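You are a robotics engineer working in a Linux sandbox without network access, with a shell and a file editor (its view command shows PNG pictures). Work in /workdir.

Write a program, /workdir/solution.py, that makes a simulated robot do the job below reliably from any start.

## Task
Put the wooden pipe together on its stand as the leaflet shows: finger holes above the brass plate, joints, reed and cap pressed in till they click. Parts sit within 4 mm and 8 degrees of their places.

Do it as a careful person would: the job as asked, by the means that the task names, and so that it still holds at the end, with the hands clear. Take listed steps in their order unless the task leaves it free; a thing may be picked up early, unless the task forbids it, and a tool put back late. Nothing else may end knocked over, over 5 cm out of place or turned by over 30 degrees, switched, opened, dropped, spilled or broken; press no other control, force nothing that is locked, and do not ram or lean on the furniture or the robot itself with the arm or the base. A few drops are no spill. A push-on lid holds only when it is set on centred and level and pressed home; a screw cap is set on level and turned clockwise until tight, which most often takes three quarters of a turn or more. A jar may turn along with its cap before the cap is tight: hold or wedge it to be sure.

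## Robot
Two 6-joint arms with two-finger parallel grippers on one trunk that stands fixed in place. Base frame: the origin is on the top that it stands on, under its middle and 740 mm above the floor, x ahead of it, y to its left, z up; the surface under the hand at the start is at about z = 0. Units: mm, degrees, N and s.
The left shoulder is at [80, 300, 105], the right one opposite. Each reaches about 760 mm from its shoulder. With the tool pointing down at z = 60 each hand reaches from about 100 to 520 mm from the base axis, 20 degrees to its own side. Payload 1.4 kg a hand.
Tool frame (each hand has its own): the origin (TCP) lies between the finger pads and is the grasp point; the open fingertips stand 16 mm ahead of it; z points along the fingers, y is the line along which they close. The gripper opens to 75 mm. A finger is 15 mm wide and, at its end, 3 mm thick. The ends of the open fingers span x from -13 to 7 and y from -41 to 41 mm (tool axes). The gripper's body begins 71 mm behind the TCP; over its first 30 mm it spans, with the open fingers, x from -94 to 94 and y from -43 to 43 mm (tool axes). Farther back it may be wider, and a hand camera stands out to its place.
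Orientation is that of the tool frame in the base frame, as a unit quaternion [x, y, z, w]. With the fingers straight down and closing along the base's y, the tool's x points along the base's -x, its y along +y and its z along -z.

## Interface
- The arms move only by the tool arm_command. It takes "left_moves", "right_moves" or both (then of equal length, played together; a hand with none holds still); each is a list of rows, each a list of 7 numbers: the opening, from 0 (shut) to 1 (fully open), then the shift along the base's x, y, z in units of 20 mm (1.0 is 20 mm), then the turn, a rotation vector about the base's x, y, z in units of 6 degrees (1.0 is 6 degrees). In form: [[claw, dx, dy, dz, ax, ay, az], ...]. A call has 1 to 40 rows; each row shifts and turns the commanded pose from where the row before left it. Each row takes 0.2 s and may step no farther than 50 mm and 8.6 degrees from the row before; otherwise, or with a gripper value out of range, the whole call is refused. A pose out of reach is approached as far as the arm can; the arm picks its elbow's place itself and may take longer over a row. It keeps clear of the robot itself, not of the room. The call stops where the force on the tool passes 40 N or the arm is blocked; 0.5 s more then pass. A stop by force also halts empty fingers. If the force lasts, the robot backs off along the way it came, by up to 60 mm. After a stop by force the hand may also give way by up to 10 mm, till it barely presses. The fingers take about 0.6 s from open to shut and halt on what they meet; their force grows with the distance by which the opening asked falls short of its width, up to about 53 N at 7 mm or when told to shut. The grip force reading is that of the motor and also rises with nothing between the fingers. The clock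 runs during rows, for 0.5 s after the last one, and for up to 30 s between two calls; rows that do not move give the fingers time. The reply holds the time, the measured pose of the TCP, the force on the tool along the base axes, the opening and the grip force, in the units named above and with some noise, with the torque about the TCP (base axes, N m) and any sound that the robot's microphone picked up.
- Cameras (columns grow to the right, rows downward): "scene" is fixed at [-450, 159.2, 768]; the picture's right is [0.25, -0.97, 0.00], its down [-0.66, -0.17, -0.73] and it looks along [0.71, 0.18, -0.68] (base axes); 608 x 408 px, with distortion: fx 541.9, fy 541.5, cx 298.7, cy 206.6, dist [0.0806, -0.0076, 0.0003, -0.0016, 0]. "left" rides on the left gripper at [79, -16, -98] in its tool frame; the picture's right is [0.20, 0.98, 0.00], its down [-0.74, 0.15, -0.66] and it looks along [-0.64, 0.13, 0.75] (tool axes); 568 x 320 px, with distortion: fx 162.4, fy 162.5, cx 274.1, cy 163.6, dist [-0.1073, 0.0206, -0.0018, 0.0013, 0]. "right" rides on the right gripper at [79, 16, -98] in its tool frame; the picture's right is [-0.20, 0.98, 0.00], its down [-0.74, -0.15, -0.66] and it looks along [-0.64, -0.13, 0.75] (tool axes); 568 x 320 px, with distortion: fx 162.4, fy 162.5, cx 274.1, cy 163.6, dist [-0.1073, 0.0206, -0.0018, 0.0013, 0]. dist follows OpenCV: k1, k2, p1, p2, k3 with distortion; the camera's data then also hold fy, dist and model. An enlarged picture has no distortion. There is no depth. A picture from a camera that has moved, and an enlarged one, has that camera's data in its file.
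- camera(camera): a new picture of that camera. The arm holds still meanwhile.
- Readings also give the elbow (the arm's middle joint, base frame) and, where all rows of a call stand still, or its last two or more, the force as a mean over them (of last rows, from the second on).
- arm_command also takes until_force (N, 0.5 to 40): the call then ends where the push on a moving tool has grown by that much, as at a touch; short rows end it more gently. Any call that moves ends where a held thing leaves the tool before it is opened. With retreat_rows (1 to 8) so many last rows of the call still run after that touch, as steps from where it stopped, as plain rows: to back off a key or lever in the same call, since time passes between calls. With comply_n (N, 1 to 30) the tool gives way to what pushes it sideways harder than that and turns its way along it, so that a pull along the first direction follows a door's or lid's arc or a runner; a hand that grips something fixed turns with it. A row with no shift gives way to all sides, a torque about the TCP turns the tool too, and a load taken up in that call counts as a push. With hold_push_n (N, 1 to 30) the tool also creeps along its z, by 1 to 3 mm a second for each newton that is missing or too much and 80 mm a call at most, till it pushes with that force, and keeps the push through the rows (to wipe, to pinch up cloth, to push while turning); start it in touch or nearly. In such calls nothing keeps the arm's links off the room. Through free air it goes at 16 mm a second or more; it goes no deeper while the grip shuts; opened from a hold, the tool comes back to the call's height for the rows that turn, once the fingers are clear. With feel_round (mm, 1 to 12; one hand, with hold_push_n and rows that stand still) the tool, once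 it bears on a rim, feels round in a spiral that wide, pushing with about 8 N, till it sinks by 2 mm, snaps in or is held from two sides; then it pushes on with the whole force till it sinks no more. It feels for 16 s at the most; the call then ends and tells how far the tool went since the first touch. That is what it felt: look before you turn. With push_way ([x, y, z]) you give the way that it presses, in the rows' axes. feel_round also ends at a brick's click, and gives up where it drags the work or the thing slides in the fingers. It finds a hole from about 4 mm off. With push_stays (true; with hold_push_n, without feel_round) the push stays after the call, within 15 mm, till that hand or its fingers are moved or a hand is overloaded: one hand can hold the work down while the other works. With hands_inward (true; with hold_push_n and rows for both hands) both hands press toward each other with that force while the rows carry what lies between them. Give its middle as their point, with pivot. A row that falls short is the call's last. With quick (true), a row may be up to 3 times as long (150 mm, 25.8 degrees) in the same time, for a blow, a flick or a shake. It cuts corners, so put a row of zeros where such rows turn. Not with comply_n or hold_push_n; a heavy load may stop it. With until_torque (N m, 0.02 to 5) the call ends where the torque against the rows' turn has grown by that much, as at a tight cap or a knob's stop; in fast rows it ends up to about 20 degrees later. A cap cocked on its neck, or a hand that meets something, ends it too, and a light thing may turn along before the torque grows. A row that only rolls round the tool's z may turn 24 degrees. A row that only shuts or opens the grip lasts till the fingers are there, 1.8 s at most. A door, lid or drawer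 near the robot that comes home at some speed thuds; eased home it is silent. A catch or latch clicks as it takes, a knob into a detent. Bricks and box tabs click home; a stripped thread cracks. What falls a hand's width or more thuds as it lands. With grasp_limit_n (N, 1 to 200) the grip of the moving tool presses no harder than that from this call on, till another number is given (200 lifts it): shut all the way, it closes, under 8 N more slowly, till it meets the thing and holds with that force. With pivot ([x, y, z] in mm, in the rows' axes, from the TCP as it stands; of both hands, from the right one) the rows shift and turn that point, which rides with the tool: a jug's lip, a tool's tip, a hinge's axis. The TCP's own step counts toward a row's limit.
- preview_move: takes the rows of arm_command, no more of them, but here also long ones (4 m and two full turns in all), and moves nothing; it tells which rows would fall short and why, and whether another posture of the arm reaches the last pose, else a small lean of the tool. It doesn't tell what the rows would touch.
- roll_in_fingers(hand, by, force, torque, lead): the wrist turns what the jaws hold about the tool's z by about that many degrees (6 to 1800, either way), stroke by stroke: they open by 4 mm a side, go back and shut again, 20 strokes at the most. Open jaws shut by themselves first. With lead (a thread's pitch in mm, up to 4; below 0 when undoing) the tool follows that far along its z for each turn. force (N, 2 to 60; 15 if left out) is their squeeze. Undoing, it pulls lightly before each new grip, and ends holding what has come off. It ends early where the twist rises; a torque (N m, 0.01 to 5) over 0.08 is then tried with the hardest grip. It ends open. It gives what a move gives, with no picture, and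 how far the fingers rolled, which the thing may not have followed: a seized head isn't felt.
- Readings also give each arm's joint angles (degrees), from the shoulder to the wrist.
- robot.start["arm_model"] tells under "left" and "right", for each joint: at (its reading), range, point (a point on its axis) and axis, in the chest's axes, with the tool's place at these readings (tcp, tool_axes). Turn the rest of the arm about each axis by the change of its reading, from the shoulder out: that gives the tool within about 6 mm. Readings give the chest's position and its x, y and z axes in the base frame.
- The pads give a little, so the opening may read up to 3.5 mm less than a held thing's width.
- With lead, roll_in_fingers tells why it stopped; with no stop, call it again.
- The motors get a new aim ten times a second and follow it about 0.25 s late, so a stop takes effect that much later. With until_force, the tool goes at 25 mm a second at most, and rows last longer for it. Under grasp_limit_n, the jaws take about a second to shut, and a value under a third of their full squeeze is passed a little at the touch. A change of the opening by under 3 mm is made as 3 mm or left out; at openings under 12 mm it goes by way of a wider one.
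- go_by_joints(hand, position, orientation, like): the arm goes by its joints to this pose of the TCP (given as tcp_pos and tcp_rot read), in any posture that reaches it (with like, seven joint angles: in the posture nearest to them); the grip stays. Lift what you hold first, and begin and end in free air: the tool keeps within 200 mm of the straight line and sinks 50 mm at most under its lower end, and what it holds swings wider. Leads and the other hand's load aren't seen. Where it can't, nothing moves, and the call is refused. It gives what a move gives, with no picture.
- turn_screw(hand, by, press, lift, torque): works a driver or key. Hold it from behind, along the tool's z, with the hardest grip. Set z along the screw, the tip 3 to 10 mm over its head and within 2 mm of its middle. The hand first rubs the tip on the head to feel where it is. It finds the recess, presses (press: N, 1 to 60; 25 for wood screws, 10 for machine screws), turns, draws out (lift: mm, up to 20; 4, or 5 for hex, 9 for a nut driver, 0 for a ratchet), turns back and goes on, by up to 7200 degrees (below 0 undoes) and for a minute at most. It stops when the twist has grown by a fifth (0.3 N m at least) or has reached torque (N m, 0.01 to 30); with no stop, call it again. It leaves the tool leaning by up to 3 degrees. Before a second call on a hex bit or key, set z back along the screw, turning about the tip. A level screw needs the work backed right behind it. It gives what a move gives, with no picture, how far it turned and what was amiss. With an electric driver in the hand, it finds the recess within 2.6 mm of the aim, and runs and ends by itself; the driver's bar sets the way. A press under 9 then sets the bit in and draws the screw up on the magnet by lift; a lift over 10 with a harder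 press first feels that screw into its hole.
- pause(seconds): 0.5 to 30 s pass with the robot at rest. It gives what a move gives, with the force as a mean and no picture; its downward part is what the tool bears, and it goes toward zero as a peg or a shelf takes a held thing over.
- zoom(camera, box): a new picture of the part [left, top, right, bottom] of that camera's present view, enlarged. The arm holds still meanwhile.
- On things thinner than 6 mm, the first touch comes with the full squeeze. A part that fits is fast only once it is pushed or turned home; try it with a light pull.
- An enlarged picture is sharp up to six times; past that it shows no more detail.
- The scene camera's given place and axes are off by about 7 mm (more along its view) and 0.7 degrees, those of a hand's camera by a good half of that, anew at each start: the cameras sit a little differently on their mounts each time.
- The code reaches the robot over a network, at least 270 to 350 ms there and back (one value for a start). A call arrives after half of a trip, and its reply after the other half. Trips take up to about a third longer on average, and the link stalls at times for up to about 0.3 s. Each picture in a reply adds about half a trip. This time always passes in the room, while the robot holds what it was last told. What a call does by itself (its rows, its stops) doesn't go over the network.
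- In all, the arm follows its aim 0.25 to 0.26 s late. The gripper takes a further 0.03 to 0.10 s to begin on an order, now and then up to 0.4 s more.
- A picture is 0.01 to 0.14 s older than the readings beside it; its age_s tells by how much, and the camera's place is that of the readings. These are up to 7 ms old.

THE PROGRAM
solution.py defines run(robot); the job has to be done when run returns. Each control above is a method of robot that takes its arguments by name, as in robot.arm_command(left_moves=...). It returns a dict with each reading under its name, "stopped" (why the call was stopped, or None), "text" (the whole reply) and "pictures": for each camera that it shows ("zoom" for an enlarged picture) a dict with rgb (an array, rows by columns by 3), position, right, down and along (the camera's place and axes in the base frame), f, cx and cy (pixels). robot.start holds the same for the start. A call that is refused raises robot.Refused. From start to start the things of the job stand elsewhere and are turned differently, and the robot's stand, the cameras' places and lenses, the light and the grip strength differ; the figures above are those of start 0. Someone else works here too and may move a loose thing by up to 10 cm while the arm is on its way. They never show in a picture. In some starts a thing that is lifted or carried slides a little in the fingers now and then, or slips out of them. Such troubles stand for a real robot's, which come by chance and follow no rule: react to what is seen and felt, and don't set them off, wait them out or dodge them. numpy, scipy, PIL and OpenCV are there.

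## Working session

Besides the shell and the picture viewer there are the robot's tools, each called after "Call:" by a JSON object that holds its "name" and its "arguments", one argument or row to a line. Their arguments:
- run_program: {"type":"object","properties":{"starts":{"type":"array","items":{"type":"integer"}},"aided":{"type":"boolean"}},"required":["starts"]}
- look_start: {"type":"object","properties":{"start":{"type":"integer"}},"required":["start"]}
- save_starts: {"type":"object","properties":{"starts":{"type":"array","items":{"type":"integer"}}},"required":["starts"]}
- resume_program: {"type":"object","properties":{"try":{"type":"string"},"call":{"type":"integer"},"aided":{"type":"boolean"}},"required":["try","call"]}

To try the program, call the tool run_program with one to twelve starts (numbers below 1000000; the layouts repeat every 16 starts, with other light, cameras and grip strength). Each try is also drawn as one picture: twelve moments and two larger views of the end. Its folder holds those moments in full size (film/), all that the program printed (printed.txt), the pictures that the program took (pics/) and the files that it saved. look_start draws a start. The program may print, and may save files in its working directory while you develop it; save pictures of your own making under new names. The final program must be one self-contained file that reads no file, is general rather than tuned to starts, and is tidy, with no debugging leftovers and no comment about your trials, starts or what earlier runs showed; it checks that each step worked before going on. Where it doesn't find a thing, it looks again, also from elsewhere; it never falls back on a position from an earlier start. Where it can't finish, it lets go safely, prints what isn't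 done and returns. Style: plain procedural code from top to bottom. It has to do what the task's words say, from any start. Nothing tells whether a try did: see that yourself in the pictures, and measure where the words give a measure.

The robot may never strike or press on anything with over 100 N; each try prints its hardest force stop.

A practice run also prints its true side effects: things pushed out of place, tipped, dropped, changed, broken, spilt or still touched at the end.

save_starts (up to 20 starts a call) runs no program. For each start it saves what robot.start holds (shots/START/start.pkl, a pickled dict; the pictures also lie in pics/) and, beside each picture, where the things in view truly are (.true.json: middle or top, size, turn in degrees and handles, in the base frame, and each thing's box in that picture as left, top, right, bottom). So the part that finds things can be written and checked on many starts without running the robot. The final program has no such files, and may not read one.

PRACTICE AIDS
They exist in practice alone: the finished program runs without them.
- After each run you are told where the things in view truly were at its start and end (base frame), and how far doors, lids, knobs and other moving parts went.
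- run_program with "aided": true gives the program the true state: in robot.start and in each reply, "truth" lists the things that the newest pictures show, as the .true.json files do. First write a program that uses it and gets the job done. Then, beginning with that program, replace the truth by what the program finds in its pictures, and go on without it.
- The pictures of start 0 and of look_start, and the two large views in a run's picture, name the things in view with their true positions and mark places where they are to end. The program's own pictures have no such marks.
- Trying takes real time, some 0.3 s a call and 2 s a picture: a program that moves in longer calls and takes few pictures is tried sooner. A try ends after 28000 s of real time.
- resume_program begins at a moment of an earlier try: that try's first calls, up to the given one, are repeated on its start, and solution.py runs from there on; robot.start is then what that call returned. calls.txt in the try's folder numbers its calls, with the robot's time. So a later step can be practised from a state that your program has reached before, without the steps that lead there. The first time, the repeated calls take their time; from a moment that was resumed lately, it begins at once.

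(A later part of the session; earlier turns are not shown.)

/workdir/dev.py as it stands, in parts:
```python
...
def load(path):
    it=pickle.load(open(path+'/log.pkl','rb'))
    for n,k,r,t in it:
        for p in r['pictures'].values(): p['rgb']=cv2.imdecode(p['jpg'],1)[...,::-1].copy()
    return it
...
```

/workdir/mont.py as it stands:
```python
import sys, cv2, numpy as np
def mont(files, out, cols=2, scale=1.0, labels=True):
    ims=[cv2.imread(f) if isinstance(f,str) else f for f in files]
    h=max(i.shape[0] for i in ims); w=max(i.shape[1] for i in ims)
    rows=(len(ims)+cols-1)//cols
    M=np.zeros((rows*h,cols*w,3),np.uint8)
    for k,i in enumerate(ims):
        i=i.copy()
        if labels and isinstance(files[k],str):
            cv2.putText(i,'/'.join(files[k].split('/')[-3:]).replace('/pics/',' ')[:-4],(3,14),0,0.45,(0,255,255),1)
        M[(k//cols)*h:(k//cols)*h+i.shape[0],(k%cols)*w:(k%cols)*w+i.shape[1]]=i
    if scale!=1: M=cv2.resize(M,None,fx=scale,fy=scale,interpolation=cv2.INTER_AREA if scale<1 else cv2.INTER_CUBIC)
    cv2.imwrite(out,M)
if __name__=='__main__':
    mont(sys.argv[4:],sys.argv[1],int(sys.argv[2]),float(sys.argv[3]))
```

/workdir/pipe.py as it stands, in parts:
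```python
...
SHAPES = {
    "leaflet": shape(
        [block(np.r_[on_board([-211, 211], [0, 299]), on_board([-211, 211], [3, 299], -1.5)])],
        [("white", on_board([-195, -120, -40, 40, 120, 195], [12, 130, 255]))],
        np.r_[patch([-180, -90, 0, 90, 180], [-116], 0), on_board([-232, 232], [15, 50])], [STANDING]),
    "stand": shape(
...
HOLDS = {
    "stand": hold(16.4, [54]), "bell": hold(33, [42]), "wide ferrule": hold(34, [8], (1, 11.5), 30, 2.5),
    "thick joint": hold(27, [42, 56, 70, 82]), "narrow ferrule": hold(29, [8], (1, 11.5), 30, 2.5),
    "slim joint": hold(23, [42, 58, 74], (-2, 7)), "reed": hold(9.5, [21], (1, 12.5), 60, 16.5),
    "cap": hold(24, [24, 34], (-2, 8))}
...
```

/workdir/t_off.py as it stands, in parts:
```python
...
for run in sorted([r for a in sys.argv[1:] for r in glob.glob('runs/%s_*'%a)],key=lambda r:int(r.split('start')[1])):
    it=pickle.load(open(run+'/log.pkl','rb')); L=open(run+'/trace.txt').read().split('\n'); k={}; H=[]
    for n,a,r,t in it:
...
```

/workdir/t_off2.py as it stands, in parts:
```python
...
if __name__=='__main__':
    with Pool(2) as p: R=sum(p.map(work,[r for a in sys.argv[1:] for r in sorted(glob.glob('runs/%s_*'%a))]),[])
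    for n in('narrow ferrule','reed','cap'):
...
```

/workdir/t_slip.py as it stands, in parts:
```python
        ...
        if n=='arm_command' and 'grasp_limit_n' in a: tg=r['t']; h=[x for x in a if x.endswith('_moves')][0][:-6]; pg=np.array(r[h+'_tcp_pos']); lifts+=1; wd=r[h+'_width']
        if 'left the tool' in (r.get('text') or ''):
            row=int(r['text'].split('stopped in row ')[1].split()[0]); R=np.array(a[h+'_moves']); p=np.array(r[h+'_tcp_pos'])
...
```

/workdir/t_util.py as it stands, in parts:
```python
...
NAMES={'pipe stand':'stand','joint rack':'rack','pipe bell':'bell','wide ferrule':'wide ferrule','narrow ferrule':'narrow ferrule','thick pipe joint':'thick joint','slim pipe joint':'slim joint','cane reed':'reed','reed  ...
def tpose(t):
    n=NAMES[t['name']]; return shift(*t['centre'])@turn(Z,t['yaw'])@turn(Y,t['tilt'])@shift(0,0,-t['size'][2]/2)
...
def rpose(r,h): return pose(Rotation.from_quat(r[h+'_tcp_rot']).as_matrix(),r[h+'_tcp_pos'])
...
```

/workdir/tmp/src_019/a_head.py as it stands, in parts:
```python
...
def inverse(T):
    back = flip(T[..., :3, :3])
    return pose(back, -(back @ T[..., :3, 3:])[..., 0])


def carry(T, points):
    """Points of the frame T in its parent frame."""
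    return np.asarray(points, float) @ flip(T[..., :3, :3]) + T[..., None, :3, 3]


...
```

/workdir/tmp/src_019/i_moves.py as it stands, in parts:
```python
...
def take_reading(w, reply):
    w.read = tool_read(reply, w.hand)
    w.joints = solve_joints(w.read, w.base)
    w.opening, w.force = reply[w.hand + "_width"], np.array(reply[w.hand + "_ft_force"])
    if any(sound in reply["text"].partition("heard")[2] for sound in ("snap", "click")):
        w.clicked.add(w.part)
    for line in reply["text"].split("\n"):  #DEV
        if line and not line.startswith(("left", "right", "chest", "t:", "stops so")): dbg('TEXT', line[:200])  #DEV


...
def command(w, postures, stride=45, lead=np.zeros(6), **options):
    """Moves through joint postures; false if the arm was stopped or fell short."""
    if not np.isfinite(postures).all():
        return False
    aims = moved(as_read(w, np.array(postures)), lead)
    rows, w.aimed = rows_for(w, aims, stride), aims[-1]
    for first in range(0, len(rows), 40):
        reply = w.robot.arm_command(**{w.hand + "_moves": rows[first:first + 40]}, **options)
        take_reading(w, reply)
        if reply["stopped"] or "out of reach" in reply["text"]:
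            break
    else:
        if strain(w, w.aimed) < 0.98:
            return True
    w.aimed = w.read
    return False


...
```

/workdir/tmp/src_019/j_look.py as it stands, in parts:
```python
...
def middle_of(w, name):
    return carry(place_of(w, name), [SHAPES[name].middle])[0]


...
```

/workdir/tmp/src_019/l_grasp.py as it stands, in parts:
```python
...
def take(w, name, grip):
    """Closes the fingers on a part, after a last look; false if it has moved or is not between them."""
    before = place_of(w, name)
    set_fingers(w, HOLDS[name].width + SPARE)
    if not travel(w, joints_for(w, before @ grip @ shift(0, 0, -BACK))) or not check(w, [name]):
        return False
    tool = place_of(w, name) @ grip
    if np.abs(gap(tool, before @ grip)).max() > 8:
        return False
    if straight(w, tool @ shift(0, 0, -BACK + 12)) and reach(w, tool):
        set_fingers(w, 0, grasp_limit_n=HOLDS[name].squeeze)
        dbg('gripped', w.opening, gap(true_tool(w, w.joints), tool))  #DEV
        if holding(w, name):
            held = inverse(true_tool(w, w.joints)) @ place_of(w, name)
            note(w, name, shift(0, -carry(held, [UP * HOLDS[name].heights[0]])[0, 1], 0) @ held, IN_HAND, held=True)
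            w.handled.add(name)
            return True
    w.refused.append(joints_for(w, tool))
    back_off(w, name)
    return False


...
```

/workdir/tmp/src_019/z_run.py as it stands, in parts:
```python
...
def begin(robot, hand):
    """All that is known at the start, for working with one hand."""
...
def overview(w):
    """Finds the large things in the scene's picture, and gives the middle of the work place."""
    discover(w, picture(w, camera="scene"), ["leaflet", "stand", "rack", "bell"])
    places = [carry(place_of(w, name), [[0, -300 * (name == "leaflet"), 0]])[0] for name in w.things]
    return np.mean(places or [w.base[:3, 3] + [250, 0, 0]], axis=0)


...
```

View /workdir/tmp/m.png

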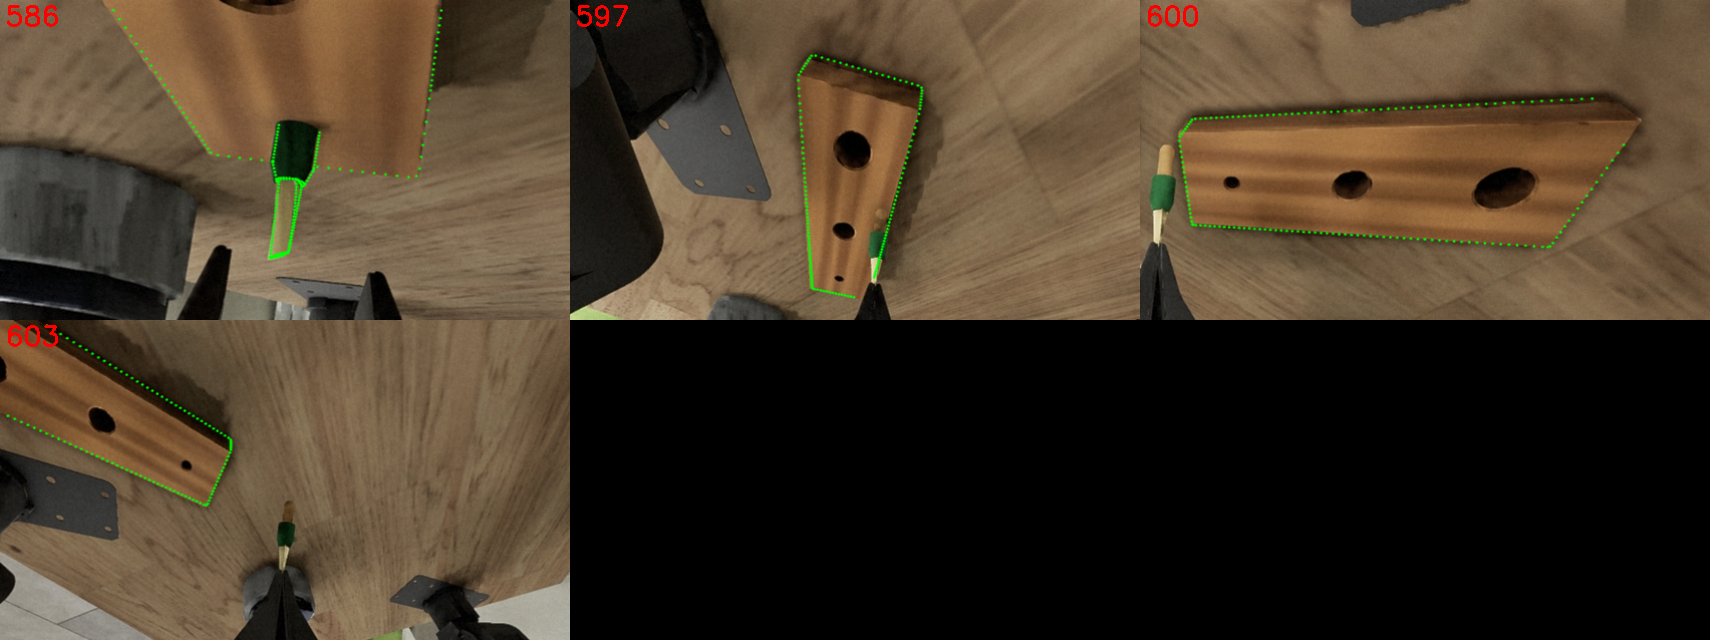

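```bash
cd /workdir && export OMP_NUM_THREADS=1; cat > t_slide.py <<'EOF'
"slides of held parts: change of the true centre in the read tool frame between two calls"
from t_util import *
import glob
for run in sorted([r for a in sys.argv[1:] for r in glob.glob('runs/%s_*'%a)],key=lambda r:int(r.split('start')[1])):
    try: it=pickle.load(open(run+'/log.pkl','rb'))
    except: continue
    held=None; out=[]
    for i,(n,a,r,t) in enumerate(it):
        if n!='arm_command': continue
        h=[x for x in a if x.endswith('_moves')][0][:-6]; tr={NAMES[x['name']]:x for x in r.get('truth') or []}; T=rpose(r,h)
        if 'grasp_limit_n' in a and tr:
            held=min(tr,key=lambda m:np.linalg.norm(np.subtract(tr[m]['centre'],T[:3,3]))+(100 if m=='leaflet' else 0)+abs(HOLDS[m].width-1.5-r[h+'_width'])*8 if m in HOLDS else 1e9); last=None
        elif a[h+'_moves'][0][0]>0: held=None
        if held and held in tr:
            p=carry(inverse(T),[tr[held]['centre']])[0]
            if 'left the tool' in r['text']: out.append('%d %s LEFT'%(i,held)); held=None; continue
            if last is not None and np.linalg.norm(p-last[0])>6 and abs(r[h+'_ft_force'][2])<6 and abs(last[2])<6: out.append('%d %s %s w %.1f->%.1f'%(i,held,(T[:3,:3]@(p-last[0])).round().astype(int),last[1],r[h+'_width']))
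            last=(p,r[h+'_width'],r[h+'_ft_force'][2])
    if out: print(run[5:],'; '.join(out))
EOF
python3 t_slide.py 013 015 018 019 | cut -c1-400
cat > t_over.py <<'EOF'
"the first look on all saved starts"
from t_util import *
import glob,os,pipe
from multiprocessing import Pool
def undist(p):
    K=np.array([[p['f'],0,p['cx']],[0,p['fy'],p['cy']],[0,0,1]]); N=np.array([[p['f'],0,p['cx']],[0,p['f'],p['cy']],[0,0,1]])
    return {**p,'rgb':cv2.undistort(p['rgb'],K,np.array(p['dist']),None,N)}
def truth_of(s): return {NAMES[x['name']]:tpose(x) for k in (s%16,s) for c in('scene','left','right') for x in json.load(open(f'/workdir/shots/{k}/pics/000_{c}.true.json'))['things']}
def start_of(s):
    st=pickle.load(open(f'shots/{s}/start.pkl','rb')); st.setdefault('text',''); return st
ALL=sorted(int(f) for f in os.listdir('shots'))
def work(s):
    st=start_of(s); tr=truth_of(s); hand='left' if tr['stand'][1,3]>0 else 'right'; log=[]; pipe.dbg=lambda *a: log.append(a)
    R=SimpleNamespace(start=st,zoom=lambda camera,box:{'pictures':{'zoom':undist(st['pictures'][camera])}})
    w=begin(R,hand); c=overview(w); res={}
    for n in('leaflet','stand','rack','bell'):
        m=[a[2] for a in log if a[0]=='seek' and a[1]==n]
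        e=np.linalg.norm(middle_of(w,n)-carry(tr[n],[SHAPES[n].middle if n!='leaflet' else [0,0,133]])[0]) if n in w.things and n in tr else -1 if n in w.things else None
        res[n]=(e,m[-1] if m else 0)
    return s,res,c[1]*w.base[1,3]>0
if __name__=='__main__':
    with Pool(2) as p: R=p.map(work,ALL)
    for n in('leaflet','stand','rack','bell'):
        print(n,'found',sum(r[n][0] is not None and r[n][0]<70 for s,r,ok in R),'WRONG',[(s,round(r[n][0]),round(float(r[n][1]),2)) for s,r,ok in R if r[n][0] is not None and r[n][0]>70],'missed',sorted((s%16,s) for s,r,ok in R if r[n][0] is None) if n in('leaflet','stand') else '')
    print('wrong hand',[s for s,r,ok in R if not ok])
EOF
time python3 t_over.py
```

```text
013_start0 68 bell [ 3  8  2] w 32.0->32.0; 120 wide ferrule [ 1  6  1] w 32.8->32.8; 162 thick joint [  8   2 -12] w 26.6->26.6; 204 thick joint [-2  0 -7] w 28.8->28.8; 259 narrow ferrule [-2  5 -2] w 27.4->27.4; 300 slim joint [20  0 -3] w 23.8->23.8; 322 slim joint [11  5 -1] w 23.8->23.8; 394 reed [ 9 -5 -1] w 8.3->8.3; 425 reed [12  5 -2] w 8.3->7.9; 497 cap [  7  -7 -13] w 23.0->23.0
013_start1 90 bell [-2  8  1] w 32.3->32.3; 192 thick joint [-12   4   2] w 26.6->26.6; 224 thick joint [-12   5   5] w 26.2->26.2; 241 thick joint [-6 -2  2] w 26.6->26.6
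015_start1 129 bell [-4  9  0] w 32.3->32.3; 227 thick joint LEFT; 250 thick joint [-12   4   1] w 26.2->26.2; 290 thick joint [-13   6   5] w 26.2->26.2; 322 thick joint [-7 -6  1] w 26.2->26.2; 389 narrow ferrule [ 6 -3  7] w 27.7->27.7; 416 narrow ferrule [-3 10  1] w 27.0->27.0; 456 thick joint [-3 -7  0] w 26.2->26.2
013_start2 202 thick joint [-5 -2  8] w 26.4->26.4; 234 thick joint [-6  2 -4] w 26.4->26.4; 288 narrow ferrule [-6  6  0] w 27.3->27.3; 329 slim joint [  4 -14   0] w 23.7->23.7; 355 slim joint [-12  12   2] w 22.5->22.5; 457 reed [-7 -1  3] w 8.1->8.1; 475 reed [-14  -9   3] w 8.4->8.4; 504 reed [-13 -10   2] w 8.1->8.1; 528 reed [-15   7   4] w 8.1->8.1; 590 cap [-4  4  3] w 23.1->23.1; 614 cap
015_start2 199 thick joint [-5 -2  9] w 26.7->26.4; 239 thick joint [-5 -2 -4] w 28.5->28.5; 311 narrow ferrule [-6  5  0] w 27.3->27.3; 388 slim joint [-12  -7   0] w 23.7->23.7; 431 slim joint [-8 -2  0] w 22.5->22.5; 462 slim joint [-13  10   1] w 22.5->22.5; 707 reed [-6 -5  8] w 8.1->8.1; 861 cap [-11  -1   9] w 23.1->23.1
013_start3 433 narrow ferrule [ 0  4  5] w 27.6->27.6; 689 cap [-8  2 -2] w 23.1->23.1
013_start4 338 slim joint [ 6 -6 -2] w 23.7->23.7; 460 reed [ 2  6  1] w 8.2->8.1; 690 cap [-4  0 -9] w 22.9->22.9
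013_start5 127 bell [ 3  9  0] w 31.8->31.8; 178 wide ferrule [ 20  21   2] w 32.6->32.6; 220 thick joint [ 8 11 -6] w 27.9->27.8; 258 thick joint [-6 11  0] w 28.5->28.5; 332 narrow ferrule [-2 14 -4] w 27.7->27.7; 375 slim joint [ 7  7 -4] w 22.3->22.3; 466 reed [ 8  6 -4] w 8.2->8.2; 582 cap [ 2  7 -6] w 22.4->22.4
013_start6 207 wide ferrule [-1 -8  2] w 31.9->31.9; 251 thick joint [-12  -2  13] w 26.6->26.6; 396 narrow ferrule [-5 -1  4] w 27.4->27.4; 444 slim joint [-7 -4  0] w 23.6->23.6; 470 slim joint [-1  6  1] w 22.4->22.0; 582 reed [ 2  5  3] w 8.4->8.4; 637 cap [-4  3  7] w 22.8->22.8
013_start7 61 bell [ 1  7  1] w 32.5->32.5; 112 wide ferrule [-7 -3  3] w 32.0->32.0; 158 thick joint [-8  6 12] w 26.5->26.5; 259 narrow ferrule [-1  7  4] w 27.8->27.5; 310 slim joint [ 2  2 -9] w 22.5->22.2; 311 slim joint [-2  2 -5] w 22.2->22.2; 335 slim joint LEFT; 356 slim joint [-7 -5 -1] w 23.8->23.8; 387 slim joint [-11   0  16] w 23.5->23.5; 419 slim joint [-6  4 10] w 22.5->22.5; 479 s
015_start8 150 bell [ -2 -11   3] w 32.4->32.4; 210 wide ferrule [  2 -11   1] w 32.4->32.4; 258 thick joint [-3 17  0] w 28.8->28.8; 288 thick joint [-12  19   1] w 26.4->26.4; 348 thick joint [-2  7  0] w 26.7->26.4; 373 thick joint [-2  8  2] w 26.7->26.7; 466 narrow ferrule [-3 -7  5] w 27.3->27.3; 521 slim joint [-7  6 15] w 22.5->22.5; 631 reed [-9 14  4] w 8.1->8.1; 691 cap [-14   0   1] w 
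013_start9 244 thick joint [-2  5  4] w 27.9->27.9; 279 thick joint [-1 10 -3] w 26.4->26.4; 374 narrow ferrule [-4 10  5] w 27.5->27.5; 417 slim joint [-5  1 11] w 22.4->22.2; 564 reed [ 0  5 -6] w 8.4->8.1; 611 reed [ 0  5 -5] w 8.1->8.1; 647 reed [-2 -5 10] w 8.1->8.1
015_start9 355 thick joint [-4 -6  0] w 28.6->28.6; 384 thick joint [-12   6  -1] w 26.4->26.4; 492 narrow ferrule [-4  9  5] w 27.5->27.5; 542 slim joint [-2  2  8] w 22.2->22.2; 763 cap [  2  17   3] w 22.9->22.9; 792 cap [-3 10  1] w 22.7->22.7
013_start10 61 bell [ 0 -9  1] w 32.4->32.4; 115 wide ferrule [-16  -9   4] w 32.8->32.8; 158 thick joint [-5 11 -5] w 28.8->28.8; 182 thick joint [-14   1   5] w 26.2->26.2; 279 narrow ferrule [ 6  6  3] w 27.2->27.2; 328 slim joint [-7 -5 11] w 22.4->22.4; 443 reed [-9 -3 11] w 8.2->8.0; 530 cap [-13 -12  10] w 23.0->23.0
015_start12 303 thick joint [-3 -2 -8] w 27.7->27.7; 429 narrow ferrule [-5  5  1] w 27.7->27.7
015_start13 151 wide ferrule LEFT; 213 thick joint LEFT; 273 thick joint [-6  2  2] w 26.5->26.5; 324 thick joint [ 3  6  2] w 28.6->28.6
015_start14 66 bell [-8  3  1] w 32.2->32.2; 122 wide ferrule [ 3 -5 -3] w 31.8->31.8; 166 thick joint [  8  -1 -12] w 26.6->26.6; 219 thick joint [ 3 -6 -6] w 26.6->26.6; 293 narrow ferrule [  2   1 -11] w 27.4->27.4
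015_start15 74 bell [-7 -9  2] w 32.3->32.3; 129 wide ferrule [-4 -8  1] w 32.8->32.8; 177 thick joint [-13   1  14] w 28.8->28.7; 237 thick joint [ 2  0  6] w 26.6->26.6; 333 narrow ferrule [-1 -9  1] w 27.7->27.7; 509 reed [-4  5  2] w 8.3->8.3; 571 cap [-7  0 23] w 23.0->22.5
018_start16 84 bell [ 3  9  3] w 31.9->31.9; 138 wide ferrule [ 2  8  2] w 32.5->32.5; 181 thick joint [  8   2 -11] w 26.4->26.4; 226 thick joint [-4  3 -5] w 28.4->28.4; 295 narrow ferrule [-2  6 -2] w 27.3->27.3; 365 slim joint [31 12 -2] w 22.3->22.3; 396 slim joint [ -2 -18  -1] w 22.3->22.3; 502 reed [10 -7 -1] w 8.1->8.1; 529 reed [ 10  13   0] w 8.1->8.1; 587 cap [  9  -5 -10] w 22.9->22.9
018_start17 98 bell [-4  9  0] w 32.2->32.2; 201 thick joint [-12   3   0] w 26.6->26.6; 253 thick joint [-11   8   3] w 26.6->26.6; 346 narrow ferrule [-3  8  4] w 26.9->26.9; 373 narrow ferrule [-2  7  0] w 27.6->27.6; 403 thick joint [-3 -7  0] w 26.6->26.6; 601 reed [-8  1 10] w 8.0->8.0; 689 cap [-9  3  6] w 23.1->23.1
018_start18 205 thick joint [-6 -2  8] w 26.5->26.5; 251 thick joint [-7  2 -6] w 26.5->26.5; 324 narrow ferrule [-5  6  0] w 26.9->26.9; 390 slim joint [-10  -7   0] w 23.8->23.8; 421 slim joint [-8 -1  5] w 22.6->22.6; 600 reed [-7 -5  8] w 8.2->8.2; 687 cap LEFT; 711 cap LEFT
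018_start19 687 cap [-8  3 -1] w 23.0->23.0
018_start20 95 bell LEFT; 388 slim joint [ 6 -8 -2] w 23.8->23.8; 600 cap [-4  0 -7] w 22.8->22.8
018_start21 141 bell [ 4  9  0] w 31.6->31.6; 201 wide ferrule [ 19  19   2] w 32.5->32.5; 254 thick joint [ 6 11 -6] w 27.8->27.8; 297 thick joint [-5 11 -2] w 28.4->28.4; 362 narrow ferrule [-1  5 -4] w 28.7->27.3; 417 slim joint [ 5  7 -4] w 22.3->22.3; 624 cap LEFT; 647 cap [-1  4 -5] w 22.9->22.9
018_start22 105 bell LEFT; 189 wide ferrule [ 0 -7  2] w 31.8->31.8; 238 thick joint [-12  -3  15] w 26.7->26.7; 354 narrow ferrule [ 6  4  0] w 27.6->27.6; 382 narrow ferrule [-3 -7  3] w 27.0->27.0; 448 slim joint [ 1 -8 -1] w 23.7->23.7
018_start23 97 bell [ 1  6  0] w 33.1->32.5; 148 wide ferrule [-7 -4  3] w 32.5->32.5; 195 thick joint [-7  6 12] w 26.7->26.7; 311 narrow ferrule [ 0  7  4] w 27.8->27.8; 350 wide ferrule [ 6  1 -6] w 29.0->29.0; 389 slim joint [-1 -4 11] w 22.0->22.0; 516 thick joint [-7  3  8] w 28.7->28.4; 684 cap [-9  3 11] w 22.6->22.6
019_start24 71 bell [ -2 -13   3] w 32.8->32.8; 146 wide ferrule [-11  13   9] w 32.2->32.2; 201 thick joint [-1 15 -1] w 29.0->29.0; 233 thick joint [-11  14  -1] w 26.6->26.6; 281 thick joint [-12  -1   0] w 28.8->28.8; 306 thick joint [-5 -4  2] w 26.5->26.5; 367 narrow ferrule [ 1 -8  3] w 27.7->27.7; 428 slim joint [-12   5  -3] w 22.4->22.4; 583 reed [-8 10  4] w 8.2->8.2; 641 cap [ 10 -21  
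019_start26 117 bell [ 8 -7  2] w 32.1->32.1; 167 wide ferrule [-17  -9   4] w 32.4->32.4; 215 thick joint [-11 -21   3] w 28.9->28.9; 244 thick joint [-12   1  17] w 26.7->26.7; 365 narrow ferrule [-3 -2  6] w 27.8->27.8; 445 slim joint LEFT; 474 slim joint [ 4 -9 -6] w 23.8->23.8; 507 slim joint [-15  -3   4] w 22.1->22.1; 663 reed [-8  2  6] w 8.1->8.1; 737 cap [-11 -11   6] w 23.0->23.0
019_start27 282 narrow ferrule [-2  2 -6] w 27.4->27.0
018_start28 253 thick joint [-2 -6 -9] w 26.6->26.6; 303 thick joint [-6 -2  4] w 26.4->26.4; 330 thick joint [-6  0  2] w 26.4->26.4; 388 narrow ferrule LEFT
018_start29 296 thick joint [-4  4 -5] w 26.6->26.6; 684 cap [-6  4  0] w 23.2->22.8
018_start30 171 wide ferrule [ 1 -9 -1] w 32.8->32.8; 212 thick joint [  8  -2 -12] w 26.4->26.4; 262 thick joint [ 2 -5 -6] w 26.6->26.6; 682 cap [ 0 -5 -7] w 22.8->22.8
018_start31 83 bell [-7 -9  2] w 32.3->32.3; 142 wide ferrule [-5 -8  1] w 32.7->32.7; 183 thick joint [  0  -1 -11] w 27.7->27.4; 187 thick joint [-10   0  13] w 27.4->27.4; 230 thick joint [ 2  1  6] w 27.0->27.0; 329 narrow ferrule [-5 14  0] w 27.7->27.7; 362 narrow ferrule [-6 -6  2] w 27.0->27.0; 419 slim joint [ 0  0 -9] w 22.4->22.4; 423 slim joint [-6  1  3] w 22.4->22.4; 594 reed [-4  4 
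019_start35 817 cap [-8  2 -2] w 23.0->23.0
019_start36 87 bell LEFT; 117 bell [-5  2  8] w 32.5->32.5; 436 slim joint [ 7 -7 -1] w 23.4->23.4; 572 reed [-3  5  0] w 8.0->8.0; 594 reed [ -1   0 -22] w 8.0->0.0; 599 reed [11  7 -6] w 0.0->0.0; 602 reed [ 1 21 -4] w 0.0->0.0; 605 reed [10 19 -5] w 0.0->0.0; 611 reed [-6  3  1] w 0.0->0.0; 614 reed [ 9 -1 -3] w 0.0->0.0; 626 reed [16  9 -1] w 0.0->0.0; 629 reed [ 3 23 -2] w 0.0->0.0; 632 reed 
019_start37 103 bell [ 4  9 -1] w 32.3->32.3; 158 wide ferrule [  6 -13  -1] w 32.6->32.6; 202 thick joint [-3 14 -5] w 28.2->28.2; 249 thick joint [  6  10   0] w 28.5->28.5; 311 narrow ferrule [-2  6 -4] w 27.8->27.8; 360 slim joint [ 8  5  1] w 22.1->22.1; 660 cap [-2  3 -9] w 22.4->22.4
019_start39 91 bell [ 2  6  0] w 32.5->32.5; 147 wide ferrule [-6 -6  3] w 32.9->32.9; 190 thick joint [-8  6 13] w 26.4->26.4; 319 narrow ferrule [-1  8  2] w 27.3->27.3; 357 thick joint [ 5  4 -4] w 27.0->27.0; 398 slim joint [-4 -2 12] w 23.6->23.6; 517 thick joint [-4  2  5] w 27.3->27.3; 538 wide ferrule [ 7  3 -8] w 28.8->28.8; 633 thick joint [-8  3  7] w 27.3->27.3; 663 cap [-11   1   5] w
019_start44 182 wide ferrule [-1 -5 -5] w 32.6->32.6; 230 thick joint [-3 -5 -9] w 26.6->26.6; 277 thick joint [-7 -2  6] w 26.6->26.6; 302 thick joint [-6  0  0] w 26.6->26.6; 372 narrow ferrule [-7  1  0] w 27.8->27.4
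019_start45 324 thick joint [ 3  5  2] w 28.8->28.6; 444 slim joint [-3  2  5] w 22.7->22.9; 632 cap [-5  3  2] w 23.0->23.0
019_start46 94 bell [-10   2   2] w 32.0->32.0; 149 wide ferrule [ 2 -9 -1] w 32.8->32.8; 193 thick joint [ 1  0 -8] w 26.6->26.6; 238 thick joint [ 2 -7 -2] w 28.4->28.4; 297 narrow ferrule LEFT; 415 slim joint [-1  6  0] w 22.7->22.7; 549 reed LEFT
leaflet found 106 WRONG [(7, 112, 1.45), (34, 827, 1.34)] missed [(0, 256), (0, 272), (7, 279), (8, 280), (14, 206), (14, 238), (14, 254), (14, 270)]
stand found 99 WRONG [] missed [(0, 224), (0, 240), (0, 288), (2, 2), (4, 212), (4, 244), (5, 5), (5, 213), (5, 229), (5, 245), (5, 261), (5, 293), (7, 279), (11, 11), (13, 205), (13, 253), (13, 269)]
rack found 106 WRONG [] missed 
bell found 105 WRONG [] missed 
wrong hand []
real	2m8.478s
user	3m58.677s
sys	0m5.929s
```

```bash
cd /workdir && export OMP_NUM_THREADS=1; cat > t_view.py <<'EOF'
from t_over import *
ims=[]
for s in map(int,sys.argv[1:]):
    im=start_of(s)['pictures']['scene']['rgb'][...,::-1].copy(); cv2.putText(im,'%d (%d)'%(s,s%16),(5,25),0,.9,(0,0,255),2); ims.append(im)
mont(ims,'tmp/m.png',4,.8)
EOF
python3 t_view.py 7 34 256 272 279 280 206 238 224 212 213 205 25 244 253 261
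```

```text
(no output)
```

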